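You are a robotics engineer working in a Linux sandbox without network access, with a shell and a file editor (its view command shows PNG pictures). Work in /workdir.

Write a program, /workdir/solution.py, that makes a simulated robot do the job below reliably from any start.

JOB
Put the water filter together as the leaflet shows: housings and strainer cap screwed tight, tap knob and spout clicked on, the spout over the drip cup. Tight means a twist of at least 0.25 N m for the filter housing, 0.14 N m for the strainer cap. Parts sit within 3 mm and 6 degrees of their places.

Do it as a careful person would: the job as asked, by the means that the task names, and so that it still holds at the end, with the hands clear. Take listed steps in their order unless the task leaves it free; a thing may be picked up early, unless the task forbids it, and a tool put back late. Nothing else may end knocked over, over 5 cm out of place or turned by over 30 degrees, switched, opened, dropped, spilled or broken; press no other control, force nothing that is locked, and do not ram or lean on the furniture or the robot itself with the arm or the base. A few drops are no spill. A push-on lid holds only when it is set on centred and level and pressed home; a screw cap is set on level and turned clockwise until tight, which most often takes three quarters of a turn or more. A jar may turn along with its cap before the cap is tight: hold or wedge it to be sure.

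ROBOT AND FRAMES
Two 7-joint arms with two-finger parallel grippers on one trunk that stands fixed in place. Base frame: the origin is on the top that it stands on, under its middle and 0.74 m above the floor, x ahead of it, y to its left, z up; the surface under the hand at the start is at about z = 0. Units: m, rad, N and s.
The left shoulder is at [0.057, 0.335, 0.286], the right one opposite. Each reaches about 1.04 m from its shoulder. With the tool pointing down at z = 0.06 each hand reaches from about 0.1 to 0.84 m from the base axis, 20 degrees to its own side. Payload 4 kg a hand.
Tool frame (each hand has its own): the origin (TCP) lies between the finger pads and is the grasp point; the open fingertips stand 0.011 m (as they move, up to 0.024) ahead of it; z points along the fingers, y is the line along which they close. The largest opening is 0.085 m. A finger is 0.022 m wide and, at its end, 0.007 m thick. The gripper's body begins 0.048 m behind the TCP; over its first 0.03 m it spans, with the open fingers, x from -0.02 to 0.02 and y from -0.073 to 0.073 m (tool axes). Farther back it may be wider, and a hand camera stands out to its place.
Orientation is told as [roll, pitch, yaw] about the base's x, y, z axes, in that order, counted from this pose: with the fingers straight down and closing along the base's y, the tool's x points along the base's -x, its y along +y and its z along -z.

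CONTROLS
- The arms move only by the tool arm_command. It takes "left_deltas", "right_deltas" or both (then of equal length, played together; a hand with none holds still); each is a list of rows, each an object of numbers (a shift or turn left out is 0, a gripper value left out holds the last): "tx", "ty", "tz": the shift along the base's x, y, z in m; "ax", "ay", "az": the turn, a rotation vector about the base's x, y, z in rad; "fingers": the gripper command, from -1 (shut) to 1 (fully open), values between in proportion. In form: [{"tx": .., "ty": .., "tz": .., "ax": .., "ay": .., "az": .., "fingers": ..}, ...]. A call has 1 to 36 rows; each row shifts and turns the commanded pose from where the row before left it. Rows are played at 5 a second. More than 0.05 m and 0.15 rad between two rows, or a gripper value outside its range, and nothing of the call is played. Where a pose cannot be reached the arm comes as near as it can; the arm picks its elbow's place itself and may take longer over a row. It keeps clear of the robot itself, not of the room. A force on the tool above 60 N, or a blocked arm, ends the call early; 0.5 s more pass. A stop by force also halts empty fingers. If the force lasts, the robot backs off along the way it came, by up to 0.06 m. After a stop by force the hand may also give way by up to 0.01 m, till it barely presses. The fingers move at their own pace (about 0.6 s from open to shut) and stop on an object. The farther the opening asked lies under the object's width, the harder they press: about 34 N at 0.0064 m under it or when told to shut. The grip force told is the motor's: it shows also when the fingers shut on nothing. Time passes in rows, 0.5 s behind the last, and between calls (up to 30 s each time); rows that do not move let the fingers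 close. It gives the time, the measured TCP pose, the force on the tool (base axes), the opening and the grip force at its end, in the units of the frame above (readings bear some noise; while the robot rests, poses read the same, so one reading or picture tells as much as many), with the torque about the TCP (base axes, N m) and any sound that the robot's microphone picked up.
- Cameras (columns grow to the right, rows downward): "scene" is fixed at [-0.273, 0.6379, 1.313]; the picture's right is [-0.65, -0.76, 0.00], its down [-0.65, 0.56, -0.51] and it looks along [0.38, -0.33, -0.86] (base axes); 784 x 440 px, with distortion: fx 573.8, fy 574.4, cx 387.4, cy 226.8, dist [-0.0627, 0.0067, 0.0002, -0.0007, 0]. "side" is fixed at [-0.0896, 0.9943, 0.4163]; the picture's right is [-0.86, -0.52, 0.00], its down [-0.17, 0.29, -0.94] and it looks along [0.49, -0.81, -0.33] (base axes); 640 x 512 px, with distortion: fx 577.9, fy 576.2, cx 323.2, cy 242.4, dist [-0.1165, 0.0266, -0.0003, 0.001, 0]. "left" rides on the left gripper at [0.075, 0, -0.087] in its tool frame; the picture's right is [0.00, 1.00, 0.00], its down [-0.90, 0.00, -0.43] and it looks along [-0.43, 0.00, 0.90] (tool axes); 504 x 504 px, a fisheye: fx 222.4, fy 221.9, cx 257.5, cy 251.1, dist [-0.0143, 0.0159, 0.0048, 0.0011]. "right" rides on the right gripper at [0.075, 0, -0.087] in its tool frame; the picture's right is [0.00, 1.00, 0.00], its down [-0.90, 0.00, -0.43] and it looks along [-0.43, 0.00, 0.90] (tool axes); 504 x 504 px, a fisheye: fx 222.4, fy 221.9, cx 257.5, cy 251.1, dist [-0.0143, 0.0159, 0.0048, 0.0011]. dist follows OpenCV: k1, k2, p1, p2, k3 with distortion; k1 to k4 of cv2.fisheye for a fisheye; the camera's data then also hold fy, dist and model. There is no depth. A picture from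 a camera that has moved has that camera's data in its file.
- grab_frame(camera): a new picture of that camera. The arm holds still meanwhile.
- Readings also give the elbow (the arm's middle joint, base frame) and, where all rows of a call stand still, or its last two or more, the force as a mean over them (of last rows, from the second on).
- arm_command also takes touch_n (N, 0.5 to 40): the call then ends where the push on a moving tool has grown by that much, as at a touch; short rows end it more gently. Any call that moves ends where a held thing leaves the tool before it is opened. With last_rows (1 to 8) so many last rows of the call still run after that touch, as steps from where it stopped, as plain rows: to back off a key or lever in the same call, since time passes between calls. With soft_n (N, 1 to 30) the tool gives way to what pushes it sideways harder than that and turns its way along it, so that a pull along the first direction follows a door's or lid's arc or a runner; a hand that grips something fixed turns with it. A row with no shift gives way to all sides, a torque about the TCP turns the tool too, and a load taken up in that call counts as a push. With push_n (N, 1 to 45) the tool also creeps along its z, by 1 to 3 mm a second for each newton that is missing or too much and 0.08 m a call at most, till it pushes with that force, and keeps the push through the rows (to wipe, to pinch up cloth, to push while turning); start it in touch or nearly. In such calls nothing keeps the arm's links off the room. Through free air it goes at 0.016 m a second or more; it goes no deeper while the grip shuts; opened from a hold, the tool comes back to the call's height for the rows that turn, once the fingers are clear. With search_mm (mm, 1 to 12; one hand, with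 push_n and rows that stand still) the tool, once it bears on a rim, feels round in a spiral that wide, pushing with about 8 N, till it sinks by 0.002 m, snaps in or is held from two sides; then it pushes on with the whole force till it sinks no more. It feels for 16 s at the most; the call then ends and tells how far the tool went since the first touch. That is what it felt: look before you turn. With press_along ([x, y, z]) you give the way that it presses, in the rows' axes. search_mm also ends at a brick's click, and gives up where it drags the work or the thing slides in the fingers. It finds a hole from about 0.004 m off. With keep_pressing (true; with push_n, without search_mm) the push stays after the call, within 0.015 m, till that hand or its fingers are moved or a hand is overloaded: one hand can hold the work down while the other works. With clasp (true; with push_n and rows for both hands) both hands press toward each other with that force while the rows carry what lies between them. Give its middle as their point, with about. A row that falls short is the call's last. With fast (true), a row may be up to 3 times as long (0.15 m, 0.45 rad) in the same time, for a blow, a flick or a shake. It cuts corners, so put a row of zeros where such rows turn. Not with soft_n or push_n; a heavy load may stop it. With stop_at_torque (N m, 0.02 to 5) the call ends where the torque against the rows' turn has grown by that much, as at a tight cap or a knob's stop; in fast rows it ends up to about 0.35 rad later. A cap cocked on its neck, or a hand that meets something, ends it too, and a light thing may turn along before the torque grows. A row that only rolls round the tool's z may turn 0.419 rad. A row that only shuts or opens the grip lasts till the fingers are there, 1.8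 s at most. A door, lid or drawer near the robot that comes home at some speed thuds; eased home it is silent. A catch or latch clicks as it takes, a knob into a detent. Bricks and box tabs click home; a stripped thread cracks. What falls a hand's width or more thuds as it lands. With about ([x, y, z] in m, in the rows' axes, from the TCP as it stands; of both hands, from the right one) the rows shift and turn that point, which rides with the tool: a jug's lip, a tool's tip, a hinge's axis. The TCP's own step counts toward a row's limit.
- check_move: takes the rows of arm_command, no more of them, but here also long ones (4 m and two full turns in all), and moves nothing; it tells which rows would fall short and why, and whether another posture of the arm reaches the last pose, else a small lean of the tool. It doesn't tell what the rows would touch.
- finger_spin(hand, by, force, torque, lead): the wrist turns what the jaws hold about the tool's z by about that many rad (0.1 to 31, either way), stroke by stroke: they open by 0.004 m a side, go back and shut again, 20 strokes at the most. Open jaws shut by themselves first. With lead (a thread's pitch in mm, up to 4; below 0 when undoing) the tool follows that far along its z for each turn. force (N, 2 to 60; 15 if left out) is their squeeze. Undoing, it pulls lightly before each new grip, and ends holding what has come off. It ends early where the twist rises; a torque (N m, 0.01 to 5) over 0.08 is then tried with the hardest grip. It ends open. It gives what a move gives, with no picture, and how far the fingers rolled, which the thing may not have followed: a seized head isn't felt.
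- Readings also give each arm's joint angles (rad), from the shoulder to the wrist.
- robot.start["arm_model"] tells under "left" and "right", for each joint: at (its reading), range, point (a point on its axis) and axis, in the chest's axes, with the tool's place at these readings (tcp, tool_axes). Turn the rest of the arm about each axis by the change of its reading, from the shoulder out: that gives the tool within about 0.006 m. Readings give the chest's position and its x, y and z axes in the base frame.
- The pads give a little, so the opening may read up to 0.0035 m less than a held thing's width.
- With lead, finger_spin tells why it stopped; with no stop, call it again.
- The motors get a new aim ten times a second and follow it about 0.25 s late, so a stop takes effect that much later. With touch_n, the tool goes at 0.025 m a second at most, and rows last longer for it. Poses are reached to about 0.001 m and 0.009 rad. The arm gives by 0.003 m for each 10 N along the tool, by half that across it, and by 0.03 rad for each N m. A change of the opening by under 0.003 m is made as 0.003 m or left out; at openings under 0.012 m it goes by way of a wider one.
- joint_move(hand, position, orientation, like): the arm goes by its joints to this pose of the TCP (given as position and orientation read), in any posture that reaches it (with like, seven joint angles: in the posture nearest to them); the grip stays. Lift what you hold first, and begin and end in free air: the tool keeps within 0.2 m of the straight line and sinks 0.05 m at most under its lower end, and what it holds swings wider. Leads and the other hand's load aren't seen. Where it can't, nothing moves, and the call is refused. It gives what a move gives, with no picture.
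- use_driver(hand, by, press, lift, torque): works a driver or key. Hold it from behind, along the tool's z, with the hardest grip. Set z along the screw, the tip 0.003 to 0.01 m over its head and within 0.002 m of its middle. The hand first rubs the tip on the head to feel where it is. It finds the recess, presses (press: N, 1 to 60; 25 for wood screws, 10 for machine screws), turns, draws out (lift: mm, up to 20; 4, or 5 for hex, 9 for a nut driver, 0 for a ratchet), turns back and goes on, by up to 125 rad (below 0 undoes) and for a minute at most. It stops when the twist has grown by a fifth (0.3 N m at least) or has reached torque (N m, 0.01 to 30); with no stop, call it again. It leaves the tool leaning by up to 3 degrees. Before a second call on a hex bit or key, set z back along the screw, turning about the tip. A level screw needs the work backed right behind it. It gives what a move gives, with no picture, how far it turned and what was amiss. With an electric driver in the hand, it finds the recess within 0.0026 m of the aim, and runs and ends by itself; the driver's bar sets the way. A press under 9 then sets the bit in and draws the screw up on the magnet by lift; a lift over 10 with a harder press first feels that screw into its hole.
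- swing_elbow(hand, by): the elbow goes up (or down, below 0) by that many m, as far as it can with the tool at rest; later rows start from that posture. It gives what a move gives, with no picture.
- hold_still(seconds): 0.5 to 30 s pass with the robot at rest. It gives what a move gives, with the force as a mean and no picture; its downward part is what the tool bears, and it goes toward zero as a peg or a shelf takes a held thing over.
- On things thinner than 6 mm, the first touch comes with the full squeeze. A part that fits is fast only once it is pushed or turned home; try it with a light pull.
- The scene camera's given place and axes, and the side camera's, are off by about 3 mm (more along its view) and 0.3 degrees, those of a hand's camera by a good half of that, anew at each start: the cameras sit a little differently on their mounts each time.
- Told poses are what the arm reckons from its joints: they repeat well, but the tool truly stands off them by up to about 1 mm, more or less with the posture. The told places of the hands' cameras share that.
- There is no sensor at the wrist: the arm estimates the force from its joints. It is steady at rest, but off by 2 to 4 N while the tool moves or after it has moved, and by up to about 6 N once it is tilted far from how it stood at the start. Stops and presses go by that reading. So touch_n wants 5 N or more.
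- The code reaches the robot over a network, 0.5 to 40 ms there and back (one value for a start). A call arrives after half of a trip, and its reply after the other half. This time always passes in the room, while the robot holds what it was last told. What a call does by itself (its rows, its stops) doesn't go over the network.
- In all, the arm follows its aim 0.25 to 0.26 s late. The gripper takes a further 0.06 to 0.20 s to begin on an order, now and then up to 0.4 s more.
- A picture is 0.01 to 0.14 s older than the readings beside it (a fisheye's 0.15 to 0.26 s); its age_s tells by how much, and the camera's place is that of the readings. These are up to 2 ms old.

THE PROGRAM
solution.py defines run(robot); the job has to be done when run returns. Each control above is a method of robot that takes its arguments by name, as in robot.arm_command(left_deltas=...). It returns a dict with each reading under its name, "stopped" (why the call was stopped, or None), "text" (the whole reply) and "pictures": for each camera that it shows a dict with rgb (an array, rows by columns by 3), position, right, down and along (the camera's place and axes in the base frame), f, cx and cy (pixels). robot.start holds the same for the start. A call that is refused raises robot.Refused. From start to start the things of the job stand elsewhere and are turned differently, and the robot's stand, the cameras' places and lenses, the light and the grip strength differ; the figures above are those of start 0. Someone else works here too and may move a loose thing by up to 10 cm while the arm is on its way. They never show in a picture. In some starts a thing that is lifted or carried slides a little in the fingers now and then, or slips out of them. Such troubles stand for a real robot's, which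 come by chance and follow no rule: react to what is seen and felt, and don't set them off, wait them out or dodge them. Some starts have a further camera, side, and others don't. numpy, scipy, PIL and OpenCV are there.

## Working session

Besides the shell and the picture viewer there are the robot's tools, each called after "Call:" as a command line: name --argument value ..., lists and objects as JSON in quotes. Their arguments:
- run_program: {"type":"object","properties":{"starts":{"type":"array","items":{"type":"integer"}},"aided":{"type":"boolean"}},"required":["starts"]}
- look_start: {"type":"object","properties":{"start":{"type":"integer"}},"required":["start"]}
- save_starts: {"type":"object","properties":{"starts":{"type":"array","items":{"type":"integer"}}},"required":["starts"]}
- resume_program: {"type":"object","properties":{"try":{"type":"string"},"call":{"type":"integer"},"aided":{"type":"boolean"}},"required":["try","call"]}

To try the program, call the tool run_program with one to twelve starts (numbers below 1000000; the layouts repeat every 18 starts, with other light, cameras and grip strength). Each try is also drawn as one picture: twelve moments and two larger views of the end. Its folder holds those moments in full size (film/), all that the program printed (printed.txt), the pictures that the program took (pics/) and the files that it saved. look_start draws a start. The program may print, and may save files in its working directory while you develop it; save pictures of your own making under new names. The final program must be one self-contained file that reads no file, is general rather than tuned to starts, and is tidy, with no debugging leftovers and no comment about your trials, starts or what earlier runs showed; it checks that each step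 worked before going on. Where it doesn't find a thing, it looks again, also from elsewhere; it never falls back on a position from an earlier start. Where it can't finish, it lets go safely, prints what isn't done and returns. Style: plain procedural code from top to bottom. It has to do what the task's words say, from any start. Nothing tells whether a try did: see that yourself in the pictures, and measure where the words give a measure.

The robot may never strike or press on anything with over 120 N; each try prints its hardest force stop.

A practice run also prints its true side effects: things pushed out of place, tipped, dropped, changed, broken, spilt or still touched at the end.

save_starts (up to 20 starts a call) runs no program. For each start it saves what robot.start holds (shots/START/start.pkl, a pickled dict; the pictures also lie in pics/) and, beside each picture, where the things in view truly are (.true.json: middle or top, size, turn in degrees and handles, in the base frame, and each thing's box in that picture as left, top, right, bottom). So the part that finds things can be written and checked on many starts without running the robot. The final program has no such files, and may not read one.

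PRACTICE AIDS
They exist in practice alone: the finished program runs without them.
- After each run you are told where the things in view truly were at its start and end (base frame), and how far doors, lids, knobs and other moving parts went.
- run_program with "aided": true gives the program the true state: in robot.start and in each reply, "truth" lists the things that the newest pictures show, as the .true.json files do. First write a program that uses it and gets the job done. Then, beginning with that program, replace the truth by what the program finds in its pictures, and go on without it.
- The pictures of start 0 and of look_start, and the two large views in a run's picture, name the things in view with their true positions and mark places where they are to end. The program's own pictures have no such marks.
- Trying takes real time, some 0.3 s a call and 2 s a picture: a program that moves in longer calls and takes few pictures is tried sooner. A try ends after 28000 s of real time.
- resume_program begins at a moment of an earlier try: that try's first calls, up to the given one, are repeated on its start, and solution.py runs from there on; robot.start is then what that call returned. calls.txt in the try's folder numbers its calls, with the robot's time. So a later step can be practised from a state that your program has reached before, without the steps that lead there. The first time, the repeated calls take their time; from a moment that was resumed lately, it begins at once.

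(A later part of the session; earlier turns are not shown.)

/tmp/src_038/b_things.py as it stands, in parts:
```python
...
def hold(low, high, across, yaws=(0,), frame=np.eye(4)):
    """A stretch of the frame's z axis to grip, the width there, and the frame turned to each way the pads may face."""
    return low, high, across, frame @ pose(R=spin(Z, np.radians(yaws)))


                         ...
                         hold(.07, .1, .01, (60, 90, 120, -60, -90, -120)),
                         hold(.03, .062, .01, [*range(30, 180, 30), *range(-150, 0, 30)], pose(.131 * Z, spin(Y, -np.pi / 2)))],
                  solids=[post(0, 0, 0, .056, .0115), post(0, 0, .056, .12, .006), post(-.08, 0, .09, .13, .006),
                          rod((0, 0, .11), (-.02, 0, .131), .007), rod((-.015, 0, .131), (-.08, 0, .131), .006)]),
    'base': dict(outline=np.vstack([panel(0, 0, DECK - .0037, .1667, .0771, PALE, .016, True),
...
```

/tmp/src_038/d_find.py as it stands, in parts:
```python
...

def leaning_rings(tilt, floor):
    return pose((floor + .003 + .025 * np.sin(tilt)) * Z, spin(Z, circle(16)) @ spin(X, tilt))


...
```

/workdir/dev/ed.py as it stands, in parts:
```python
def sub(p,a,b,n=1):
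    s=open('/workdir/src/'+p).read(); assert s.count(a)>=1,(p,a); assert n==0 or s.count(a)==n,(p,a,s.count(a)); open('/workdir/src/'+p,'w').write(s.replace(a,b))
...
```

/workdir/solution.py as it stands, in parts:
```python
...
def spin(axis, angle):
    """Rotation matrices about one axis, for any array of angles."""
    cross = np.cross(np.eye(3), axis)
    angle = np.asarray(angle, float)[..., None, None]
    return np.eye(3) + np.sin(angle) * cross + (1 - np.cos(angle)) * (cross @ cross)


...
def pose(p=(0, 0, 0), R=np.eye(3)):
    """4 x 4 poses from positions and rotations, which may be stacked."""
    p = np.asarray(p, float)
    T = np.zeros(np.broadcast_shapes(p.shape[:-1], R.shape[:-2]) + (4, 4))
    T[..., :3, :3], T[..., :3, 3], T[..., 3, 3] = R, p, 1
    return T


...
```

```bash
cd /workdir; cat src/a_core.py; sed -n 1,150p src/c_vision.py
```

```text
"""Puts the water filter together, step by step as on its leaflet.

Both hand cameras survey the table. Every thing is found by fitting its outline to the pictures,
and is looked at again just before it is gripped, while it is held and after it is let go.
"""
import itertools

import cv2
import numpy as np
from scipy.spatial.transform import Rotation

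X, Y, Z = np.eye(3)
HANDS = ('left', 'right')
DOWN = np.diag([-1., 1., -1.])
FLIP = np.diag([1., -1., -1., 1.])
OPEN = .0853

# What is known of the robot and the room; run() fills it.
W = {}


# ---------------------------------------------------------------- geometry

def unit(v):
    return v / (np.linalg.norm(v, axis=-1, keepdims=True) + 1e-12)


def spin(axis, angle):
    """Rotation matrices about one axis, for any array of angles."""
    cross = np.cross(np.eye(3), axis)
    angle = np.asarray(angle, float)[..., None, None]
    return np.eye(3) + np.sin(angle) * cross + (1 - np.cos(angle)) * (cross @ cross)


def turn(vector):
    return Rotation.from_rotvec(vector).as_matrix()


def turn_between(a, b):
    return Rotation.from_matrix(b @ a.T).as_rotvec()


def circle(n):
    return np.arange(n) * 2 * np.pi / n


def pose(p=(0, 0, 0), R=np.eye(3)):
    """4 x 4 poses from positions and rotations, which may be stacked."""
    p = np.asarray(p, float)
    T = np.zeros(np.broadcast_shapes(p.shape[:-1], R.shape[:-2]) + (4, 4))
    T[..., :3, :3], T[..., :3, 3], T[..., 3, 3] = R, p, 1
    return T


def carry(T, points):
    """Points given in the frame T, in the frame that T is given in."""
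    return np.asarray(points, float) @ np.swapaxes(T[..., :3, :3], -1, -2) + T[..., None, :3, 3]


def shifted(T, shift):
    moved = T.copy()
    moved[..., :3, 3] += shift
    return moved


def raised(T, height):
    return shifted(T, np.multiply.outer(height, Z))


def backed(T, distance):
    """Tool poses drawn back along the fingers."""
    return shifted(T, -T[..., :3, 2] * np.asarray(distance)[..., None])


def apart(a, b):
    return np.linalg.norm(a[..., :3, 3] - b[..., :3, 3], axis=-1)


def box(centre, half, R=np.eye(3)):
    return pose(centre, R), np.array(half, float)


def rod(a, b, radius):
    a, b = np.array(a, float), np.array(b, float)
    axis = unit(b - a)
    side = unit(np.cross(axis, (.3, .5, .7)))
    frame = pose((a + b) / 2, np.c_[side, np.cross(axis, side), axis])
    return frame, np.array([radius, np.linalg.norm(b - a) / 2])


def post(x, y, low, high, radius):
    return rod((x, y, low), (x, y, high), radius)


def gap(points, solids, far=.12):
    """Distance from each point to the nearest box or rod, negative inside; capped at far."""
    flat = points.reshape(-1, 3).astype(np.float32)
    nearest = np.full(len(flat), far, np.float32)
    for T, half in solids:
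        extent = np.abs(T[:3, :3]) @ half[[0, -2, -1]] + far
        near = np.flatnonzero(np.abs(flat[:, 1] - T[1, 3]) < extent[1])
        near = near[(np.abs(flat[near, 0] - T[0, 3]) < extent[0]) & (flat[near, 2] - T[2, 3] < extent[2])]
        local = np.abs(T[:3, :3].T @ (flat[near] - T[:3, 3]).T)
        if len(half) == 2:
            local = np.stack([np.hypot(local[0], local[1]), local[2]])
        out = local - half[:, None]
        distance = np.sqrt((np.maximum(out, 0) ** 2).sum(0)) + np.minimum(out.max(0), 0)
        nearest[near] = np.minimum(nearest[near], distance)
    return nearest.reshape(points.shape[:-1])


# ---------------------------------------------------------------- the robot's build

UPPER_ARM, FOREARM, WRIST, CAMERA = .4208, .3143, .3095, (.075, 0, -.087)
TRUNK = [post(0, 0, 0, .09, .05), box((-.022, 0, .101), (.099, .032, .013)),
         rod((0, 0, .11), (-.19, 0, .84), .019), post(.06, .33, 0, .34, .05), post(.06, -.33, 0, .34, .05)]


def load_arms(start):
    chest = np.array(start['chest position'])
    W['arm'] = {}
    for hand, side in zip(HANDS, (1, -1)):
        model = start['arm_model'][hand]
        axes = Rotation.from_matrix(np.array(model['tool_axes']).T).as_matrix()
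        W['arm'][hand] = dict(at=np.array(model['at']), range=np.array(model['range']),
                              point=chest + model['point'], axis=unit(np.array(model['axis'])),
                              tool=pose(chest + model['tcp'], axes), side=side,
                              shoulder=chest + (.06, .33 * side, 0),
                              sign=np.array([-side, 1, side, 1, side, 1, side]))


def forward(hand, q):
    """The tool's pose and the elbow's place for stacked joint angles."""
    arm = W['arm'][hand]
    T = np.eye(4)
    for i, (point, axis) in enumerate(zip(arm['point'], arm['axis'])):
        R = spin(axis, q[..., i] - arm['at'][i])
        T = T @ pose(point - R @ point, R)
        if i == 3:
            elbow = carry(T, [point])[..., 0, :]
    return T @ arm['tool'], elbow


def inverse(hand, T):
    """Joint angles with the elbow up, and how far they keep from their limits (below 0: out of reach)."""
    arm = W['arm'][hand]
    R, aim = T[..., :3, :3], T[..., :3, 3]
    for _ in range(3):
        d = aim - WRIST * R[..., 2] - arm['shoulder']
        bend = np.arccos(np.clip(((d * d).sum(-1) - UPPER_ARM ** 2 - FOREARM ** 2) / (2 * UPPER_ARM * FOREARM), -1, 1))
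        pan = np.arctan2(d[..., 1], d[..., 0])
        lean = (np.arctan2(np.hypot(d[..., 0], d[..., 1]), d[..., 2])
                - np.arctan2(FOREARM * np.sin(bend), UPPER_ARM + FOREARM * np.cos(bend)))
        rest = np.swapaxes(spin(Z, pan) @ spin(Y, lean + bend), -1, -2) @ R @ np.diag([-1., -1., 1.])
        flip = np.where(rest[..., 0, 2] < 0, -1, 1)
        q = arm['sign'] * np.stack([pan, lean, 0 * pan, bend,
                                    np.arctan2(flip * rest[..., 1, 2], flip * rest[..., 0, 2]),
                                    flip * np.arccos(np.clip(rest[..., 2, 2], -1, 1)),
                                    np.arctan2(flip * rest[..., 2, 1], -flip * rest[..., 2, 0])], -1)
        miss = T[..., :3, 3] - forward(hand, q)[0][..., :3, 3]
        aim = aim + miss
    slack = np.minimum(q - arm['range'][:, 0], arm['range'][:, 1] - q).min(-1)
    return q, np.minimum(slack, bend - .35) - (np.linalg.norm(miss, axis=-1) > .003)


def tip(width):
    """How far the fingertips stand ahead of the TCP at this opening."""
    return .024 - .057 * (.995 - np.sqrt(1 - (width / .114 - .1) ** 2))


def finger_balls(width):
    """Balls (x, y, z, radius in the tool frame) that cover the two finger pads."""
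    y, z = width / 2, tip(width)
    balls = [(x, y + out, z, 0) for x in (-.011, .011) for out in (0, .007)]
    balls += [(x, y + .0035, z - .0035, .0035) for x in (-.0075, 0, .0075)]
    balls += [(x, y + r, z - back, r) for x in (-.0065, .0065) for back, r in ((.011, .005), (.02, .0055), (.029, .0065))]
    return np.array(balls + [(a, -b, c, r) for a, b, c, r in balls])


def hand_balls(width):
    """Balls that cover the finger links, the gripper's body, the camera and the wrist."""
    y, z, wide = width / 2, tip(width), width / OPEN
    knuckle, crank = np.array([y + .017, z - .051]), np.array([.053 + .006 * wide, -.064 - .024 * wide])
    balls = [(x, *place, .0145) for x in (-.004, .004) for place in (knuckle, (knuckle + crank) / 2, crank)]
    balls += [(0, y + .008, z - .041, .011), (0, .022, -.068, .021), (0, .03, -.092, .024),
              (-.05, .009, -.094, .015), (-.05, .009, -.11, .015), (.055, .026, -.152, .022), (.079, .006, -.1, .023)]
    balls += [(a, -b, c, r) for a, b, c, r in balls]
    balls += [(0, 0, -.068, .021), (.05, 0, -.125, .022), (0, 0, -.122, .042)]
    return np.array(balls + [(0, 0, back, .048) for back in (-.16, -.195, -.23, -.27, -.31)])


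def robot_balls(hand, q, balls):
    """Centres and radii of the given tool-frame balls and of balls along the arm, for stacked joint angles."""
    T, elbow = forward(hand, q)
    wrist = T[..., :3, 3] - WRIST * T[..., :3, 2]
    links = [end[..., None, :] + np.linspace(first, 1, 6)[:, None] * (elbow - end)[..., None, :]
             for end, first in ((W['arm'][hand]['shoulder'], .36), (wrist, .16))]
    return np.concatenate([carry(T, balls[:, :3]), *links], -2), np.r_[balls[:, 3], [.058] * 12]


# ---------------------------------------------------------------- pictures

def eye(view):
    """The camera's pose, corrected for how it sits on its mount."""
    return view['told'] @ W['mount'][view['hand']]


def project(view, points):
    T = eye(view)
    x, y, z = np.moveaxis((points - T[:3, 3]) @ T[:3, :3], -1, 0)
    off = np.hypot(x, y) + 1e-9
    angle = np.minimum(np.arctan2(off, z), 1.5)
    scale = angle * np.polyval(view['lens'], angle ** 2) / off
    return np.stack([x * scale, y * scale], -1) * view['focus'] + view['middle']


def make_view(picture, hand, readings):
    """A picture with its camera's data, and with a fourth layer that is 0 where it shows the robot."""
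    axes = Rotation.from_matrix(np.c_[picture['right'], picture['down'], picture['along']]).as_matrix()
    view = dict(hand=hand, told=pose(picture['position'], axes), lens=np.r_[picture['dist'][::-1], 1],
                focus=np.array([picture['f'], picture['fy']]), middle=np.array([picture['cx'], picture['cy']]) - .5)
    clear = np.zeros(picture['rgb'].shape[:2], np.uint8)
    cv2.circle(clear, view['middle'].astype(int), int(.475 * len(clear)), 1, -1)
    around = unit(np.array([d for d in itertools.product((-1, 0, 1), repeat=3) if any(d)]))
    for arm in HANDS:
        width = max(readings[arm + '_gripper_width'], 0)
        balls = np.vstack([finger_balls(width), hand_balls(width)])
        balls = balls[balls[:, 2] > (-.09 if arm == hand else -1)]
        for centre, radius in zip(*robot_balls(arm, np.array(readings[arm + '_joint angles']), balls)):
            blot(clear, view, centre + (radius + .001) * around)
    for T, half in TRUNK:
        for z in np.linspace(-1, 1, 12):
            section = around * np.r_[half[[0, -2]], 0] + (0, 0, z * half[-1])
            blot(clear, view, carry(T, np.vstack([section, section + (0, 0, half[-1] / 6 * (z < 1))])))
    view['image'] = np.dstack([picture['rgb'], 255 * cv2.erode(clear, np.ones((3, 3)))])
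    return view


def blot(mask, view, points):
    """Clears the part of the mask that a small convex body covers."""
    T = eye(view)
    if (unit(points - T[:3, 3]) @ T[:3, 2]).max() > .3:
        cv2.fillConvexPoly(mask, cv2.convexHull(project(view, points).round().astype(np.int32)), 0)


def pixels(view, where):
    """The colours at these places in a picture, kept above 0, and how far they are clear of the robot."""
    values = cv2.remap(view['image'], where[..., 0], where[..., 1], cv2.INTER_LINEAR).astype(np.float32)
    return values[..., :3] + 10, values[..., 3] / 255


def sample(view, points):
    return pixels(view, project(view, points).astype(np.float32))


def guise(kind, T, camera):
    """The outline that suits this view: on a map, from the side, or with the strainer's hoops too close to tell apart."""
    sight, lying = camera - T[:3, 3], abs(T[2, 2]) < .75
    name = 'side' if lying or (kind == 'spout' and T[2, 3] > .1 and unit(sight)[2] < .8) else 'outline'
    if kind == 'strainer':
        spacing = np.linalg.norm(np.cross(sight, T[:3, 2])) / (sight @ sight)
        name = 'mapped' if sight[2] > 9 and not lying else 'blurred' if spacing < 2 or sight @ sight > .35 ** 2 else name
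    return KINDS[kind].get(name, KINDS[kind]['outline'])


def silhouette(kind, T, camera):
    """The edges of a thing as seen from there: their places, outward directions and colours."""
    rows = reframe(guise(kind, T, camera), T)
    back = unit(camera - rows[:, :3])
    facing = (rows[:, 6:9] * back).sum(1)
    shown = (rows[:, 15] > 0) | ((facing > 0) != ((rows[:, 9:12] * back).sum(1) > 0))
    out = np.cross(rows[:, 3:6], back) * np.where((facing > 0) | (rows[:, 15] > 0), 1, -1)[:, None]
    shown &= np.linalg.norm(out, axis=1) > .3
    out = unit(out[shown])
    return rows[shown, :3] + out * rows[shown, 15:], out, rows[shown, 12:15]


def fall(thing, change, colour):
    """How much a change in the picture looks like leaving this colour.

    On chrome, and on a housing, which may be darker than a sunlit table, any change counts a little.
    """
    amount = (change * colour).sum(-1)
    return np.maximum(amount, 2 * np.abs(change[..., 2])) if thing['kind'] in ('spout', 'housing') else amount


def against(colours, ground):
    """Repaints chrome seen from close by, whose streaks would pass for edges, by how much it differs from the ground."""
    change = np.log(colours / ground)
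    level = change.mean(-1, keepdims=True)
    difference = np.hypot(level / .4, np.linalg.norm(change - level, axis=-1, keepdims=True) / .1)
    return np.exp(-.2 * np.tanh(difference) * Y)


def unhidden(points, camera, solids):
    line_of_sight = points[:, None] + np.geomspace(.006, .3, 22)[:, None] * unit(camera - points)[:, None]
    return (gap(line_of_sight, solids, .002) > .001).all(1)


def edges(thing, view, reach, others):
    """Looks across the thing's outline, reach pixels each way, for the edge in the picture.

    Gives for each point in plain sight its place, its outward direction, the size of a pixel there,
    how many pixels farther out the edge lies and how clear that edge is.
    """
    camera = eye(view)[:3, 3]
    points, out, colour = silhouette(thing['kind'], thing['pose'], camera)
    distance = np.linalg.norm(camera - points, axis=1)
    own = [(thing['pose'] @ T, half) for T, half in KINDS[thing['kind']].get('opaque', ())]
    keep = unhidden(points, camera, others) & unhidden(points + .022 * unit(camera - points), camera, own) & (distance < .7)
    if not keep.any():
        return np.zeros((0, 3)), np.zeros((0, 3)), *np.zeros((3, 0))
    points, out, colour, pixel = points[keep], out[keep], colour[keep], np.maximum(distance[keep], .14) / view['focus'][0]
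    steps, stride = np.arange(-reach - 2, reach + 2.1, .5), (out * pixel[:, None])[:, None]
    across, clear = sample(view, points[:, None] + steps[:, None] * stride)
    if thing['kind'] == 'spout' and thing['pose'][2, 2] > .7 and distance.min() < .28:
        across = against(across, sample(view, points[:, None] + 8.5 * stride)[0])
    drop = fall(thing, np.log(across[:, :-6] / across[:, 6:]), colour[:, None])
    change = across[:, 1:-5] - across[:, 5:-1] + across[:, 2:-4] - across[:, 4:-2]
    steps = steps[3:-3]
    level = (across[:, 1:-7] + across[:, 7:-1]) / 2
    before, top, after = [fall(thing, part / level, colour[:, None])
                          for part in (change[:, :-2], change[:, 1:-1], change[:, 2:])]
    merit = (top >= np.maximum(before, after)) * np.minimum(top, 1.6) * (1 - .4 * (steps[1:-1] / reach) ** 2)
    i, at = np.arange(len(points)), merit.argmax(1)
    offset = steps[at + 1] + .25 * np.clip((after - before) / np.maximum(2 * top - before - after, 1e-6), -1, 1)[i, at]
    clarity = np.clip(drop[i, at + 1], 0, 1) * (merit[i, at] > 0) * clear[i, at + 1] * clear[i, at + 7]
    keep = clear[:, len(steps) // 2 - 1:len(steps) // 2 + 8].min(1) > .99
    return points[keep], out[keep], pixel[keep], offset[keep], clarity[keep]


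def normal_equations(thing, view, reach, others, centre):
    """Least-squares terms for a shift of the thing and a turn about the centre.

    Wild points count little, and so does an offset that all edges share, since blur can cause that.
    """
    points, out, pixel, offset, clarity = edges(thing, view, reach, others)
    J = np.hstack([out, np.cross(points - centre, out)]) / pixel[:, None]
    weight = clarity ** 2 / (1 + (offset / (.35 * reach)) ** 2)
    weighted = J.T * weight - np.outer(weight @ J, weight) / (weight.sum() + 10)
    return weighted @ J, weighted @ offset


def fit(thing, views, spread, others=(), reaches=(5, 4, 3, 2, 2), frame=None):
    """Moves the thing onto its outline in the pictures, and gives how well it then matches (0 to 1).

    spread tells how far it may be off: shifts along and turns about the axes of frame.
    """
    frame = pose(thing['pose'][:3, 3]) if frame is None else frame
    centre, axes = frame[:3, 3], np.kron(np.eye(2), frame[:3, :3])
```

```bash
cd /workdir; python - <<'E'
exec(open('/workdir/dev/ed.py').read())
sub('b_things.py','''                         hold(.03, .062, .01, [*range(30, 180, 30), *range(-150, 0, 30)], pose(.131 * Z, spin(Y, -np.pi / 2)))],
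''','''                         hold(.03, .062, .01, [*range(30, 180, 30), *range(-150, 0, 30)],
                              pose(.131 * Z, spin(Y, -np.pi / 2)))],
''')
sub('d_find.py','''def leaning_rings(tilt, floor):
''','''def leaning_rings(tilt, floor):
    """The same for a ring."""
''')
E
dev/build.sh; awk 'length>124{print FILENAME": "FNR": "length}' solution.py; python -m pyflakes solution.py 2>&1 | head; python - <<'E'
import ast,re
s=open('/workdir/solution.py').read(); t=ast.parse(s)
names=[n.name for n in t.body if isinstance(n,ast.FunctionDef)]+[x.id for n in t.body if isinstance(n,ast.Assign) for tg in n.targets for x in ast.walk(tg) if isinstance(x,ast.Name)]
print('unused',[n for n in names if len(re.findall(r'\b'+n+r'\b',s))<2])
print([l for l in s.splitlines() if re.search(r'open\(|pickle|truth|debug|trial|start \d|print\(',l)])
E
cat dev/t76.py | head -30
```

```text
1941 lines
solution.py: 988: 125
solution.py: 1181: 125
python3.13: No module named pyflakes
unused []
["        print('The robot refused a move:', refusal)", "    print('Not fitted: ' + ', '.join(left) if left else 'The water filter is put together.')"]
# spout in the recorded surveys: true match, and the best false match when the true place is blocked
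__name__='x'; exec(open('/workdir/dev/off.py').read())
np.set_printoptions(precision=1,suppress=True,linewidth=200)
LOOKOUTS[1]=[]; wrap=lambda a:(a+180)%360-180
for k in [int(a) for a in sys.argv[1:]] or range(18):
    setup(k); V=views_of(k); it=iter(V); W.update(things=[],gone=[],hand='left',table=None)
    width=lambda h:0; travel=lambda h,T:True; look=lambda h:next(it)
    t0=time.time(); survey(); t=[x for x in truth(k) if x['name']=='spout'][0]; s='#%d %.0fs missing %s'%(k,time.time()-t0,[kd for kd in SEARCH_ORDER if missing(kd)])
    for th in things_of('spout'):
        T=th['pose']; s+=' err %s yaw %.1f m%.2f'%((carry(T,[(-.0385,0,.0686)])[0]-t['centre'])*1000,wrap(np.degrees(np.arctan2(T[1,0],T[0,0]))-90-t['yaw']),th['match'])
        forget([p for p in loose_parts() if p['kind'] in SEARCH_ORDER[6:]])
        f=find_parts('spout',make_scan(V,W['table'][0]+.025,W['table'][1]-.025),1,'least')
        s+=' false '+' '.join('%s m%.2f'%(x['pose'][:3,3]*1000,x['match']) for x in f)
    print(s,flush=True)
```

```bash
cd /workdir; cp solution.py dev/clean_039.py; rm -rf /tmp/src_039; cp -r src /tmp/src_039; tail -5 solution.py
```

```text
        let_go(W['hand'])
    for hand in HANDS:
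        park(hand)
    left = [STEPS[step][1] for step in steps_left()]
    print('Not fitted: ' + ', '.join(left) if left else 'The water filter is put together.')
```

Call:
run_program --starts '[113,114,115,116,117,118,119,120,121,122,123,124]'

```text
start 113: the program ran to its end; ended at 1369 s after 721 calls; force stops 0; side effects: none; picture: runs/039_start113/film.png
truly, at the start (base frame, m): water filter base middle [0.342, -0.14, 0.029], turned -90.0 degrees; sealing ring middle [0.25, 0.26, 0.015], turned -90.0 degrees; sediment cartridge middle [0.354, 0.216, 0.052], turned 34.0 degrees; sealing ring middle [0.25, 0.172, 0.015], turned -90.0 degrees; carbon cartridge middle [0.187, -0.337, 0.048], turned -14.0 degrees; sealing ring middle [0.258, -0.449, 0.015], turned -91.0 degrees; mineral cartridge middle [0.087, 0.029, 0.048], turned 20.0 degrees; mesh strainer middle [0.552, 0.222, 0.016], turned 22.0 degrees; drip cup middle [0.166, -0.228, 0.012], turned -89.0 degrees; filter housing middle [0.156, -0.06, 0.027], turned 177.0 degrees; filter housing middle [0.406, 0.225, 0.031], turned -143.0 degrees; filter housing middle [0.438, -0.48, 0.031], turned -177.0 degrees; strainer cap middle [0.451, 0.131, 0.019], turned 32.0 degrees; spout middle [0.409, -0.567, 0.071], turned -91.0 degrees; tap knob middle [0.361, -0.505, 0.015], turned -114.0 degrees; water filter leaflet middle [0.595, -0.13, 0.133], turned -91.0 degrees
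truly, at the end (base frame, m): water filter base middle [0.343, -0.141, 0.029], turned -90.0 degrees; sealing ring middle [0.376, -0.101, 0.039], turned 154.0 degrees; sediment cartridge middle [0.378, -0.021, 0.084], turned 14.0 degrees; sealing ring middle [0.377, -0.021, 0.038], turned -71.0 degrees; carbon cartridge middle [0.378, -0.101, 0.084], turned -65.0 degrees; sealing ring middle [0.377, -0.182, 0.039], turned -114.0 degrees; mineral cartridge middle [0.377, -0.182, 0.084], turned 30.0 degrees; drip cup middle [0.303, -0.27, 0.048], turned -80.0 degrees; filter housing middle [0.377, -0.181, 0.094], turned -60.0 degrees; filter housing middle [0.377, -0.101, 0.094], turned 97.0 degrees; filter housing middle [0.378, -0.021, 0.094], turned 110.0 degrees; strainer cap middle [0.294, -0.021, 0.058], turned -85.0 degrees; spout middle [0.346, -0.27, 0.104], turned -92.0 degrees; tap knob middle [0.293, -0.181, 0.05], turned -34.0 degrees
The water filter is put together.

start 114: the program ran to its end; ended at 1728 s after 936 calls; force stops 0; side effects: none; picture: runs/039_start114/film.png
truly, at the start (base frame, m): water filter base middle [0.295, -0.163, 0.029], turned 178.0 degrees; sealing ring middle [0.25, 0.26, 0.015], turned -90.0 degrees; sediment cartridge middle [0.319, 0.213, 0.052], turned 40.0 degrees; sealing ring middle [0.25, 0.172, 0.015], turned -90.0 degrees; carbon cartridge middle [0.267, -0.495, 0.052], turned 45.0 degrees; sealing ring middle [0.25, -0.415, 0.015], turned -90.0 degrees; mineral cartridge middle [0.43, 0.12, 0.052], turned 162.0 degrees; mesh strainer middle [0.392, -0.021, 0.016], turned -121.0 degrees; drip cup middle [0.556, -0.521, 0.012], turned 163.0 degrees; filter housing middle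 [0.408, 0.373, 0.027], turned 172.0 degrees; filter housing middle [0.302, 0.0, 0.027], turned 125.0 degrees; filter housing middle [0.383, -0.67, 0.027], turned 39.0 degrees; strainer cap middle [0.3, 0.376, 0.015], turned 3.0 degrees; spout middle [0.403, -0.53, 0.071], turned -90.0 degrees; tap knob middle [0.336, -0.418, 0.015], turned 12.0 degrees; water filter leaflet middle [0.592, -0.14, 0.133], turned -90.0 degrees
truly, at the end (base frame, m): water filter base middle [0.295, -0.162, 0.029], turned 178.0 degrees; sealing ring middle [0.253, -0.194, 0.039], turned 87.0 degrees; sediment cartridge middle [0.414, -0.2, 0.084], turned -1.0 degrees; sealing ring middle [0.413, -0.202, 0.039], turned -85.0 degrees; carbon cartridge middle [0.335, -0.198, 0.084], turned 109.0 degrees; sealing ring middle [0.333, -0.197, 0.039], turned -126.0 degrees; mineral cartridge middle [0.254, -0.195, 0.084], turned 120.0 degrees; mesh strainer middle [0.417, -0.118, 0.052], turned -125.0 degrees; drip cup middle [0.166, -0.119, 0.048], turned -78.0 degrees; filter housing middle [0.333, -0.198, 0.094], turned 154.0 degrees; filter housing middle [0.413, -0.201, 0.094], turned 131.0 degrees; filter housing middle [0.254, -0.195, 0.094], turned -56.0 degrees; strainer cap middle [0.417, -0.117, 0.058], turned -64.0 degrees; spout middle [0.164, -0.162, 0.104], turned 179.0 degrees; tap knob middle [0.257, -0.111, 0.05], turned 80.0 degrees
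The water filter is put together.

start 115: the program ran to its end; ended at 1368 s after 720 calls; force stops 0; side effects: none; picture: runs/039_start115/film.png
truly, at the start (base frame, m): water filter base middle [0.289, -0.021, 0.029], turned 90.0 degrees; sealing ring middle [0.25, 0.36, 0.015], turned -90.0 degrees; sediment cartridge middle [0.331, 0.316, 0.052], turned -77.0 degrees; sealing ring middle [0.25, 0.272, 0.015], turned -90.0 degrees; carbon cartridge middle [0.222, -0.431, 0.052], turned 64.0 degrees; sealing ring middle [0.246, -0.308, 0.015], turned -89.0 degrees; mineral cartridge middle [0.443, 0.084, 0.048], turned 4.0 degrees; mesh strainer middle [0.472, 0.455, 0.016], turned -25.0 degrees; drip cup middle [0.319, -0.502, 0.012], turned 93.0 degrees; filter housing middle [0.076, 0.152, 0.027], turned 64.0 degrees; filter housing middle [0.405, 0.264, 0.031], turned 2.0 degrees; filter housing middle [0.333, -0.303, 0.031], turned -102.0 degrees; strainer cap middle [0.376, 0.479, 0.015], turned 58.0 degrees; spout middle [0.401, -0.419, 0.071], turned -89.0 degrees; tap knob middle [0.289, -0.422, 0.015], turned 147.0 degrees; water filter leaflet middle [0.604, -0.071, 0.133], turned -89.0 degrees
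truly, at the end (base frame, m): water filter base middle [0.288, -0.021, 0.029], turned 90.0 degrees; sealing ring middle [0.253, -0.06, 0.039], turned 160.0 degrees; sediment cartridge middle [0.254, -0.14, 0.084], turned -148.0 degrees; sealing ring middle [0.255, -0.141, 0.039], turned 3.0 degrees; carbon cartridge middle [0.253, -0.061, 0.084], turned 143.0 degrees; sealing ring middle [0.255, 0.02, 0.039], turned -117.0 degrees; mineral cartridge middle [0.254, 0.019, 0.084], turned 13.0 degrees; mesh strainer middle [0.339, -0.141, 0.052], turned -74.0 degrees; drip cup middle [0.326, 0.108, 0.048], turned -136.0 degrees; filter housing middle [0.254, 0.019, 0.094], turned 145.0 degrees; filter housing middle [0.254, -0.061, 0.094], turned -38.0 degrees; filter housing middle [0.254, -0.141, 0.094], turned 171.0 degrees; strainer cap middle [0.338, -0.141, 0.058], turned -109.0 degrees; spout middle [0.284, 0.109, 0.104], turned 90.0 degrees; tap knob middle [0.338, 0.019, 0.05], turned 97.0 degrees
The water filter is put together.

start 116: the program ran to its end; ended at 1696 s after 886 calls; force stops 0; side effects: none; picture: runs/039_start116/film.png
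truly, at the start (base frame, m): water filter base middle [0.352, -0.013, 0.029], turned -91.0 degrees; sealing ring middle [0.25, 0.36, 0.015], turned -90.0 degrees; sediment cartridge middle [0.348, 0.297, 0.052], turned -104.0 degrees; sealing ring middle [0.25, 0.272, 0.015], turned -90.0 degrees; carbon cartridge middle [0.548, -0.328, 0.048], turned -166.0 degrees; sealing ring middle [0.25, -0.315, 0.015], turned -90.0 degrees; mineral cartridge middle [0.603, 0.309, 0.048], turned 40.0 degrees; mesh strainer middle [0.297, 0.201, 0.02], turned 171.0 degrees; drip cup middle [0.149, -0.263, 0.012], turned 48.0 degrees; filter housing middle [0.424, 0.292, 0.031], turned -178.0 degrees; filter housing middle [0.397, 0.433, 0.027], turned 0.0 degrees; filter housing middle [0.409, -0.394, 0.031], turned -88.0 degrees; strainer cap middle [0.2, -0.11, 0.015], turned 86.0 degrees; spout middle [0.403, -0.43, 0.071], turned -90.0 degrees; tap knob middle [0.342, -0.332, 0.015], turned -74.0 degrees; water filter leaflet middle [0.6, -0.041, 0.133], turned -89.0 degrees
truly, at the end (base frame, m): water filter base middle [0.352, -0.013, 0.029], turned -91.0 degrees; sealing ring middle [0.387, 0.027, 0.038], turned 154.0 degrees; sediment cartridge middle [0.388, 0.107, 0.084], turned -126.0 degrees; sealing ring middle [0.388, 0.105, 0.039], turned -44.0 degrees; carbon cartridge middle [0.387, 0.026, 0.084], turned -116.0 degrees; sealing ring middle [0.385, -0.054, 0.038], turned 23.0 degrees; mineral cartridge middle [0.386, -0.053, 0.084], turned -11.0 degrees; mesh strainer middle [0.303, 0.107, 0.052], turned -120.0 degrees; drip cup middle [0.312, -0.142, 0.048], turned -3.0 degrees; filter housing middle [0.388, 0.106, 0.094], turned 93.0 degrees; filter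 housing middle [0.387, 0.026, 0.094], turned -173.0 degrees; filter housing middle [0.385, -0.054, 0.094], turned -118.0 degrees; strainer cap middle [0.304, 0.107, 0.058], turned -160.0 degrees; spout middle [0.354, -0.145, 0.104], turned -89.0 degrees; tap knob middle [0.301, -0.053, 0.05], turned 15.0 degrees
The water filter is put together.

start 117: the program ran to its end; ended at 1414 s after 766 calls; force stops 0; side effects: none; picture: runs/039_start117/film.png
truly, at the start (base frame, m): water filter base middle [0.337, -0.167, 0.029], turned 91.0 degrees; sealing ring middle [0.25, 0.26, 0.015], turned -90.0 degrees; sediment cartridge middle [0.327, 0.168, 0.052], turned 170.0 degrees; sealing ring middle [0.25, 0.172, 0.015], turned -90.0 degrees; carbon cartridge middle [0.176, -0.253, 0.048], turned -171.0 degrees; sealing ring middle [0.25, -0.415, 0.015], turned -90.0 degrees; mineral cartridge middle [0.502, 0.229, 0.048], turned 78.0 degrees; mesh strainer middle [0.342, 0.039, 0.016], turned 174.0 degrees; drip cup middle [0.236, -0.495, 0.016], turned 31.0 degrees; filter housing middle [0.373, 0.372, 0.027], turned -167.0 degrees; filter housing middle [0.146, 0.026, 0.027], turned 112.0 degrees; filter housing middle [0.52, -0.643, 0.027], turned -56.0 degrees; strainer cap middle [0.173, -0.159, 0.015], turned -117.0 degrees; spout middle [0.403, -0.53, 0.071], turned -90.0 degrees; tap knob middle [0.342, -0.47, 0.015], turned -90.0 degrees; water filter leaflet middle [0.605, -0.148, 0.133], turned -91.0 degrees
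truly, at the end (base frame, m): water filter base middle [0.336, -0.167, 0.029], turned 91.0 degrees; sealing ring middle [0.304, -0.287, 0.039], turned 11.0 degrees; sediment cartridge middle [0.303, -0.288, 0.084], turned -110.0 degrees; sealing ring middle [0.303, -0.208, 0.038], turned -103.0 degrees; carbon cartridge middle [0.301, -0.207, 0.084], turned 130.0 degrees; sealing ring middle [0.301, -0.127, 0.038], turned -125.0 degrees; mineral cartridge middle [0.301, -0.127, 0.084], turned 25.0 degrees; mesh strainer middle [0.387, -0.287, 0.052], turned 134.0 degrees; drip cup middle [0.372, -0.037, 0.048], turned 131.0 degrees; filter housing middle [0.303, -0.287, 0.094], turned -63.0 degrees; filter housing middle [0.301, -0.127, 0.094], turned 124.0 degrees; filter housing middle [0.302, -0.207, 0.094], turned 46.0 degrees; strainer cap middle [0.387, -0.286, 0.058], turned 180.0 degrees; spout middle [0.33, -0.037, 0.104], turned 90.0 degrees; tap knob middle [0.385, -0.126, 0.05], turned -116.0 degrees
The water filter is put together.

start 118: the program ran to its end; ended at 1337 s after 721 calls; force stops 0; side effects: none; picture: runs/039_start118/film.png
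truly, at the start (base frame, m): water filter base middle [0.29, -0.172, 0.029], turned 174.0 degrees; sealing ring middle [0.25, 0.26, 0.015], turned -90.0 degrees; sediment cartridge middle [0.342, 0.185, 0.052], turned -90.0 degrees; sealing ring middle [0.25, 0.172, 0.015], turned -90.0 degrees; carbon cartridge middle [0.276, -0.372, 0.048], turned 97.0 degrees; sealing ring middle [0.199, -0.46, 0.015], turned -80.0 degrees; mineral cartridge middle [0.256, -0.002, 0.048], turned 8.0 degrees; mesh strainer middle [0.29, 0.339, 0.016], turned 178.0 degrees; drip cup middle [0.348, -0.323, 0.012], turned 170.0 degrees; filter housing middle [0.452, 0.157, 0.031], turned -87.0 degrees; filter housing middle [0.356, 0.001, 0.027], turned 61.0 degrees; filter housing middle [0.406, -0.465, 0.031], turned 16.0 degrees; strainer cap middle [0.56, 0.302, 0.015], turned 148.0 degrees; spout middle [0.368, -0.548, 0.071], turned -80.0 degrees; tap knob middle [0.321, -0.471, 0.015], turned -123.0 degrees; water filter leaflet middle [0.589, -0.156, 0.133], turned -87.0 degrees
truly, at the end (base frame, m): water filter base middle [0.29, -0.171, 0.029], turned 174.0 degrees; sealing ring middle [0.326, -0.209, 0.038], turned 104.0 degrees; sediment cartridge middle [0.406, -0.218, 0.084], turned 105.0 degrees; sealing ring middle [0.406, -0.219, 0.039], turned -93.0 degrees; carbon cartridge middle [0.327, -0.21, 0.084], turned -40.0 degrees; sealing ring middle [0.248, -0.201, 0.039], turned 4.0 degrees; mineral cartridge middle [0.247, -0.2, 0.084], turned 2.0 degrees; drip cup middle [0.165, -0.12, 0.048], turned 163.0 degrees; filter housing middle [0.326, -0.209, 0.094], turned -104.0 degrees; filter housing middle [0.247, -0.201, 0.094], turned -48.0 degrees;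 filter housing middle [0.406, -0.218, 0.094], turned 53.0 degrees; strainer cap middle [0.415, -0.134, 0.058], turned 100.0 degrees; spout middle [0.161, -0.162, 0.104], turned 173.0 degrees; tap knob middle [0.256, -0.117, 0.05], turned -128.0 degrees
The water filter is put together.

start 119: the program ran to its end; ended at 1320 s after 711 calls; force stops 0; side effects: none; picture: runs/039_start119/film.png
truly, at the start (base frame, m): water filter base middle [0.335, -0.141, 0.029], turned -88.0 degrees; sealing ring middle [0.25, 0.26, 0.015], turned -90.0 degrees; sediment cartridge middle [0.334, 0.237, 0.052], turned 71.0 degrees; sealing ring middle [0.25, 0.172, 0.015], turned -90.0 degrees; carbon cartridge middle [0.538, -0.541, 0.048], turned -123.0 degrees; sealing ring middle [0.25, -0.415, 0.015], turned -90.0 degrees; mineral cartridge middle [0.412, 0.129, 0.052], turned -48.0 degrees; mesh strainer middle [0.442, 0.194, 0.02], turned -121.0 degrees; drip cup middle [0.11, -0.535, 0.012], turned 131.0 degrees; filter housing middle [0.59, 0.192, 0.027], turned 37.0 degrees; filter housing middle [0.423, 0.253, 0.031], turned -98.0 degrees; filter housing middle [0.159, -0.223, 0.027], turned -39.0 degrees; strainer cap middle [0.306, 0.386, 0.015], turned -47.0 degrees; spout middle [0.403, -0.53, 0.071], turned -90.0 degrees; tap knob middle [0.365, -0.473, 0.015], turned -81.0 degrees; water filter leaflet middle [0.601, -0.159, 0.133], turned -89.0 degrees
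truly, at the end (base frame, m): water filter base middle [0.335, -0.142, 0.029], turned -88.0 degrees; sealing ring middle [0.367, -0.1, 0.039], turned 153.0 degrees; sediment cartridge middle [0.366, -0.02, 0.084], turned 42.0 degrees; sealing ring middle [0.367, -0.022, 0.038], turned -58.0 degrees; carbon cartridge middle [0.369, -0.101, 0.084], turned -72.0 degrees; sealing ring middle [0.372, -0.18, 0.038], turned -147.0 degrees; mineral cartridge middle [0.37, -0.181, 0.084], turned -77.0 degrees; mesh strainer middle [0.282, -0.023, 0.052], turned -128.0 degrees; drip cup middle [0.301, -0.273, 0.048], turned 173.0 degrees; filter housing middle [0.371, -0.181, 0.094], turned -68.0 degrees; filter housing middle [0.368, -0.101, 0.094], turned 179.0 degrees; filter housing middle [0.366, -0.021, 0.094], turned 144.0 degrees; strainer cap middle [0.282, -0.023, 0.058], turned -123.0 degrees; spout middle [0.343, -0.273, 0.104], turned -87.0 degrees; tap knob middle [0.287, -0.183, 0.05], turned -19.0 degrees
The water filter is put together.

start 120: the program ran to its end; ended at 1635 s after 903 calls; force stops 0; side effects: none; picture: runs/039_start120/film.png
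truly, at the start (base frame, m): water filter base middle [0.342, -0.14, 0.029], turned -90.0 degrees; sealing ring middle [0.25, 0.26, 0.015], turned -90.0 degrees; sediment cartridge middle [0.321, 0.172, 0.052], turned -88.0 degrees; sealing ring middle [0.25, 0.172, 0.015], turned -90.0 degrees; carbon cartridge middle [0.457, -0.299, 0.048], turned -178.0 degrees; sealing ring middle [0.214, -0.469, 0.015], turned -80.0 degrees; mineral cartridge middle [0.426, 0.112, 0.052], turned -31.0 degrees; mesh strainer middle [0.087, 0.104, 0.016], turned 129.0 degrees; drip cup middle [0.404, -0.435, 0.016], turned 22.0 degrees; filter housing middle [0.562, 0.169, 0.027], turned 74.0 degrees; filter housing middle [0.166, -0.057, 0.027], turned 143.0 degrees; filter housing middle [0.173, -0.298, 0.027], turned 81.0 degrees; strainer cap middle [0.115, 0.045, 0.015], turned -132.0 degrees; spout middle [0.385, -0.554, 0.071], turned -80.0 degrees; tap knob middle [0.354, -0.514, 0.015], turned 115.0 degrees; water filter leaflet middle [0.592, -0.14, 0.133], turned -90.0 degrees
truly, at the end (base frame, m): water filter base middle [0.343, -0.14, 0.029], turned -90.0 degrees; sealing ring middle [0.376, -0.1, 0.038], turned 138.0 degrees; sediment cartridge middle [0.377, -0.019, 0.084], turned -108.0 degrees; sealing ring middle [0.376, -0.02, 0.039], turned -14.0 degrees; carbon cartridge middle [0.377, -0.101, 0.084], turned -138.0 degrees; sealing ring middle [0.376, -0.18, 0.039], turned 177.0 degrees; mineral cartridge middle [0.377, -0.181, 0.084], turned -52.0 degrees; mesh strainer middle [0.294, -0.02, 0.052], turned 93.0 degrees; drip cup middle [0.305, -0.271, 0.048], turned 53.0 degrees; filter housing middle [0.377, -0.021, 0.094], turned 88.0 degrees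; filter housing middle [0.377, -0.181, 0.094], turned -124.0 degrees; filter housing middle [0.377, -0.101, 0.094], turned 173.0 degrees; strainer cap middle [0.293, -0.02, 0.058], turned -76.0 degrees; spout middle [0.347, -0.271, 0.104], turned -90.0 degrees; tap knob middle [0.293, -0.18, 0.05], turned 176.0 degrees
The water filter is put together.

start 121: the program ran to its end; ended at 1324 s after 728 calls; force stops 0; side effects: none; picture: runs/039_start121/film.png
truly, at the start (base frame, m): water filter base middle [0.342, -0.174, 0.029], turned -91.0 degrees; sealing ring middle [0.22, 0.201, 0.015], turned -92.0 degrees; sediment cartridge middle [0.294, 0.094, 0.052], turned 7.0 degrees; sealing ring middle [0.218, 0.113, 0.015], turned -92.0 degrees; carbon cartridge middle [0.226, -0.584, 0.052], turned -151.0 degrees; sealing ring middle [0.25, -0.465, 0.015], turned -90.0 degrees; mineral cartridge middle [0.411, 0.145, 0.052], turned -172.0 degrees; mesh strainer middle [0.249, 0.035, 0.02], turned 19.0 degrees; drip cup middle [0.598, -0.448, 0.012], turned 55.0 degrees; filter housing middle [0.451, 0.291, 0.027], turned -11.0 degrees; filter housing middle [0.139, -0.115, 0.027], turned -4.0 degrees; filter housing middle [0.388, -0.687, 0.027], turned 164.0 degrees; strainer cap middle [0.516, 0.143, 0.015], turned 35.0 degrees; spout middle [0.403, -0.58, 0.071], turned -90.0 degrees; tap knob middle [0.285, -0.521, 0.015], turned 1.0 degrees; water filter leaflet middle [0.606, -0.186, 0.133], turned -90.0 degrees
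truly, at the end (base frame, m): water filter base middle [0.342, -0.174, 0.029], turned -91.0 degrees; sealing ring middle [0.379, -0.056, 0.038], turned -61.0 degrees; sediment cartridge middle [0.378, -0.055, 0.084], turned 5.0 degrees; sealing ring middle [0.377, -0.135, 0.039], turned -37.0 degrees; carbon cartridge middle [0.377, -0.134, 0.084], turned -62.0 degrees; sealing ring middle [0.376, -0.214, 0.039], turned -104.0 degrees; mineral cartridge middle [0.376, -0.215, 0.084], turned 157.0 degrees; mesh strainer middle [0.294, -0.054, 0.052], turned -63.0 degrees; drip cup middle [0.303, -0.303, 0.048], turned 74.0 degrees; filter housing middle [0.376, -0.215, 0.094], turned -5.0 degrees; filter housing middle [0.378, -0.055, 0.094], turned 160.0 degrees; filter housing middle [0.377, -0.135, 0.094], turned -83.0 degrees; strainer cap middle [0.294, -0.054, 0.058], turned -82.0 degrees; spout middle [0.345, -0.305, 0.104], turned -90.0 degrees; tap knob middle [0.292, -0.214, 0.05], turned -151.0 degrees
The water filter is put together.

start 122: the program ran to its end; ended at 1325 s after 699 calls; force stops 0; side effects: none; picture: runs/039_start122/film.png
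truly, at the start (base frame, m): water filter base middle [0.268, -0.213, 0.029], turned 74.0 degrees; sealing ring middle [0.193, 0.196, 0.015], turned -98.0 degrees; sediment cartridge middle [0.274, 0.109, 0.052], turned -98.0 degrees; sealing ring middle [0.181, 0.109, 0.015], turned -98.0 degrees; sealing ring middle [0.23, -0.497, 0.015], turned -93.0 degrees; mineral cartridge middle [0.325, 0.342, 0.048], turned 110.0 degrees; mesh strainer middle [0.236, 0.023, 0.02], turned -131.0 degrees; drip cup middle [0.269, -0.62, 0.016], turned -118.0 degrees; filter housing middle [0.534, 0.135, 0.027], turned 60.0 degrees; filter housing middle [0.366, 0.116, 0.031], turned -129.0 degrees; filter housing middle [0.382, -0.558, 0.031], turned -168.0 degrees; strainer cap middle [0.372, 0.012, 0.019], turned -143.0 degrees; spout middle [0.375, -0.621, 0.071], turned -93.0 degrees; tap knob middle [0.329, -0.539, 0.015], turned -27.0 degrees; water filter leaflet middle [0.548, -0.21, 0.133], turned -88.0 degrees; cartridge tray middle [0.275, 0.114, 0.006], turned -98.0 degrees
truly, at the end (base frame, m): water filter base middle [0.267, -0.213, 0.029], turned 74.0 degrees; sealing ring middle [0.246, -0.165, 0.038], turned 95.0 degrees; sediment cartridge middle [0.2, -0.32, 0.084], turned 16.0 degrees; sealing ring middle [0.202, -0.318, 0.039], turned 47.0 degrees; carbon cartridge middle [0.224, -0.241, 0.084], turned 55.0 degrees; sealing ring middle [0.223, -0.242, 0.039], turned 23.0 degrees; mineral cartridge middle [0.245, -0.164, 0.084], turned 73.0 degrees; mesh strainer middle [0.282, -0.342, 0.052], turned 163.0 degrees; drip cup middle [0.341, -0.099, 0.048], turned -34.0 degrees; filter housing middle [0.223, -0.242, 0.094], turned 53.0 degrees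; filter housing middle [0.201, -0.319, 0.094], turned 23.0 degrees; filter housing middle [0.246, -0.165, 0.094], turned 161.0 degrees; strainer cap middle [0.281, -0.342, 0.058], turned 100.0 degrees; spout middle [0.299, -0.087, 0.104], turned 74.0 degrees; tap knob middle [0.326, -0.189, 0.05], turned -43.0 degrees
The water filter is put together.

start 123: the program ran to its end; ended at 1303 s after 707 calls; force stops 0; side effects: none; picture: runs/039_start123/film.png
truly, at the start (base frame, m): water filter base middle [0.302, -0.152, 0.029], turned -56.0 degrees; sealing ring middle [0.25, 0.26, 0.015], turned -90.0 degrees; sediment cartridge middle [0.342, 0.184, 0.052], turned -90.0 degrees; sealing ring middle [0.25, 0.172, 0.015], turned -90.0 degrees; carbon cartridge middle [0.541, -0.389, 0.048], turned -47.0 degrees; sealing ring middle [0.25, -0.415, 0.015], turned -90.0 degrees; mineral cartridge middle [0.525, 0.216, 0.048], turned 50.0 degrees; mesh strainer middle [0.526, 0.124, 0.016], turned -124.0 degrees; drip cup middle [0.132, -0.453, 0.012], turned -137.0 degrees; filter housing middle [0.341, 0.226, 0.03], turned -82.0 degrees; filter housing middle [0.451, 0.125, 0.057], turned 16.0 degrees; filter housing middle [0.432, -0.41, 0.057], turned -90.0 degrees; strainer cap middle [0.063, 0.071, 0.015], turned 144.0 degrees; spout middle [0.403, -0.53, 0.071], turned -90.0 degrees; tap knob middle [0.313, -0.477, 0.015], turned 167.0 degrees; water filter leaflet middle [0.6, -0.126, 0.133], turned -90.0 degrees
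truly, at the end (base frame, m): water filter base middle [0.303, -0.152, 0.029], turned -56.0 degrees; sealing ring middle [0.309, -0.101, 0.038], turned 148.0 degrees; sediment cartridge middle [0.264, -0.032, 0.084], turned -117.0 degrees; sealing ring middle [0.265, -0.034, 0.039], turned -58.0 degrees; carbon cartridge middle [0.309, -0.1, 0.084], turned 77.0 degrees; sealing ring middle [0.353, -0.166, 0.039], turned -126.0 degrees; mineral cartridge middle [0.353, -0.166, 0.084], turned 3.0 degrees; mesh strainer middle [0.195, -0.08, 0.052], turned -139.0 degrees; drip cup middle [0.343, -0.28, 0.048], turned -72.0 degrees; filter housing middle [0.353, -0.166, 0.094], turned 117.0 degrees; filter housing middle [0.265, -0.033, 0.094], turned -11.0 degrees; filter housing middle [0.309, -0.1, 0.094], turned -42.0 degrees; strainer cap middle [0.195, -0.079, 0.058], turned -151.0 degrees; spout middle [0.378, -0.258, 0.104], turned -56.0 degrees; tap knob middle [0.283, -0.213, 0.05], turned -140.0 degrees
The water filter is put together.

start 124: the program ran to its end; ended at 1816 s after 951 calls; force stops 0; side effects: none; picture: runs/039_start124/film.png
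truly, at the start (base frame, m): water filter base middle [0.297, -0.166, 0.029], turned -83.0 degrees; sealing ring middle [0.2, 0.21, 0.015], turned -90.0 degrees; sediment cartridge middle [0.292, 0.135, 0.052], turned -90.0 degrees; sealing ring middle [0.2, 0.122, 0.015], turned -90.0 degrees; carbon cartridge middle [0.186, -0.671, 0.048], turned 164.0 degrees; sealing ring middle [0.194, -0.43, 0.015], turned -96.0 degrees; mineral cartridge middle [0.069, 0.212, 0.048], turned 90.0 degrees; mesh strainer middle [0.172, -0.103, 0.016], turned -5.0 degrees; drip cup middle [0.357, -0.67, 0.012], turned -171.0 degrees; filter housing middle [0.42, 0.312, 0.027], turned 159.0 degrees; filter housing middle [0.379, 0.191, 0.031], turned -86.0 degrees; filter housing middle [0.501, -0.496, 0.027], turned 67.0 degrees; strainer cap middle [0.555, 0.184, 0.015], turned 100.0 degrees; spout middle [0.334, -0.56, 0.071], turned -96.0 degrees; tap knob middle [0.262, -0.49, 0.015], turned 177.0 degrees; water filter leaflet middle [0.551, -0.134, 0.133], turned -89.0 degrees
truly, at the end (base frame, m): water filter base middle [0.297, -0.165, 0.029], turned -83.0 degrees; sealing ring middle [0.336, -0.201, 0.038], turned 105.0 degrees; sediment cartridge middle [0.317, -0.041, 0.084], turned -104.0 degrees; sealing ring middle [0.317, -0.043, 0.039], turned 115.0 degrees; sealing ring middle [0.327, -0.12, 0.039], turned -112.0 degrees; mineral cartridge middle [0.336, -0.202, 0.084], turned -109.0 degrees; mesh strainer middle [0.233, -0.053, 0.052], turned -65.0 degrees; drip cup middle [0.273, -0.299, 0.048], turned -104.0 degrees; filter housing middle [0.326, -0.122, 0.094], turned -19.0 degrees; filter housing middle [0.317, -0.042, 0.094], turned 64.0 degrees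; filter housing middle [0.335, -0.201, 0.094], turned -98.0 degrees; strainer cap middle [0.233, -0.052, 0.058], turned -6.0 degrees; spout middle [0.316, -0.294, 0.104], turned -83.0 degrees; tap knob middle [0.252, -0.211, 0.05], turned -126.0 degrees
The water filter is put together.
```

```bash
cd /workdir; cmp solution.py dev/clean_039.py && echo same; ls runs/039_start124 runs/039_start124/film; ls runs/039_start124/pics | wc -l; ls runs/039_start124/pics | tail -8; sed -n '1,3p;300,304p' runs/039_start124/calls.txt | cut -c1-220; for k in $(seq 113 124); do echo "$k: $(grep -ci 'left the tool' runs/039_start$k/calls.txt) left-the-tool, $(grep -ci 'thud' runs/039_start$k/calls.txt) thud, $(grep -ci 'refus' runs/039_start$k/calls.txt) refused"; done
```

```text
same
runs/039_start124:
calls.txt
film
film.png
pics
printed.txt
solution.py

runs/039_start124/film:
00_0s.png
01_54s.png
02_151s.png
03_217s.png
04_301s.png
05_427s.png
06_652s.png
07_901s.png
08_1118s.png
09_1307s.png
10_1611s.png
11_1816s.png
318
982_left.json
982_left.png
984_right.json
984_right.png
988_right.json
988_right.png
998_right.json
998_right.png
1 1.7 s arm_command
2 3.6 s arm_command
3 11.1 s joint_move
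300 552.6 s arm_command
301 554.4 s arm_command
302 556.3 s arm_command
303 559.7 s joint_move
304 562.6 s joint_move
113: 0 left-the-tool, 0 thud, 0 refused
114: 0 left-the-tool, 0 thud, 0 refused
115: 0 left-the-tool, 0 thud, 0 refused
116: 0 left-the-tool, 0 thud, 0 refused
117: 0 left-the-tool, 0 thud, 0 refused
118: 0 left-the-tool, 0 thud, 0 refused
119: 0 left-the-tool, 0 thud, 0 refused
120: 0 left-the-tool, 0 thud, 0 refused
121: 0 left-the-tool, 0 thud, 0 refused
122: 0 left-the-tool, 0 thud, 0 refused
123: 0 left-the-tool, 0 thud, 0 refused
124: 0 left-the-tool, 0 thud, 0 refused
```

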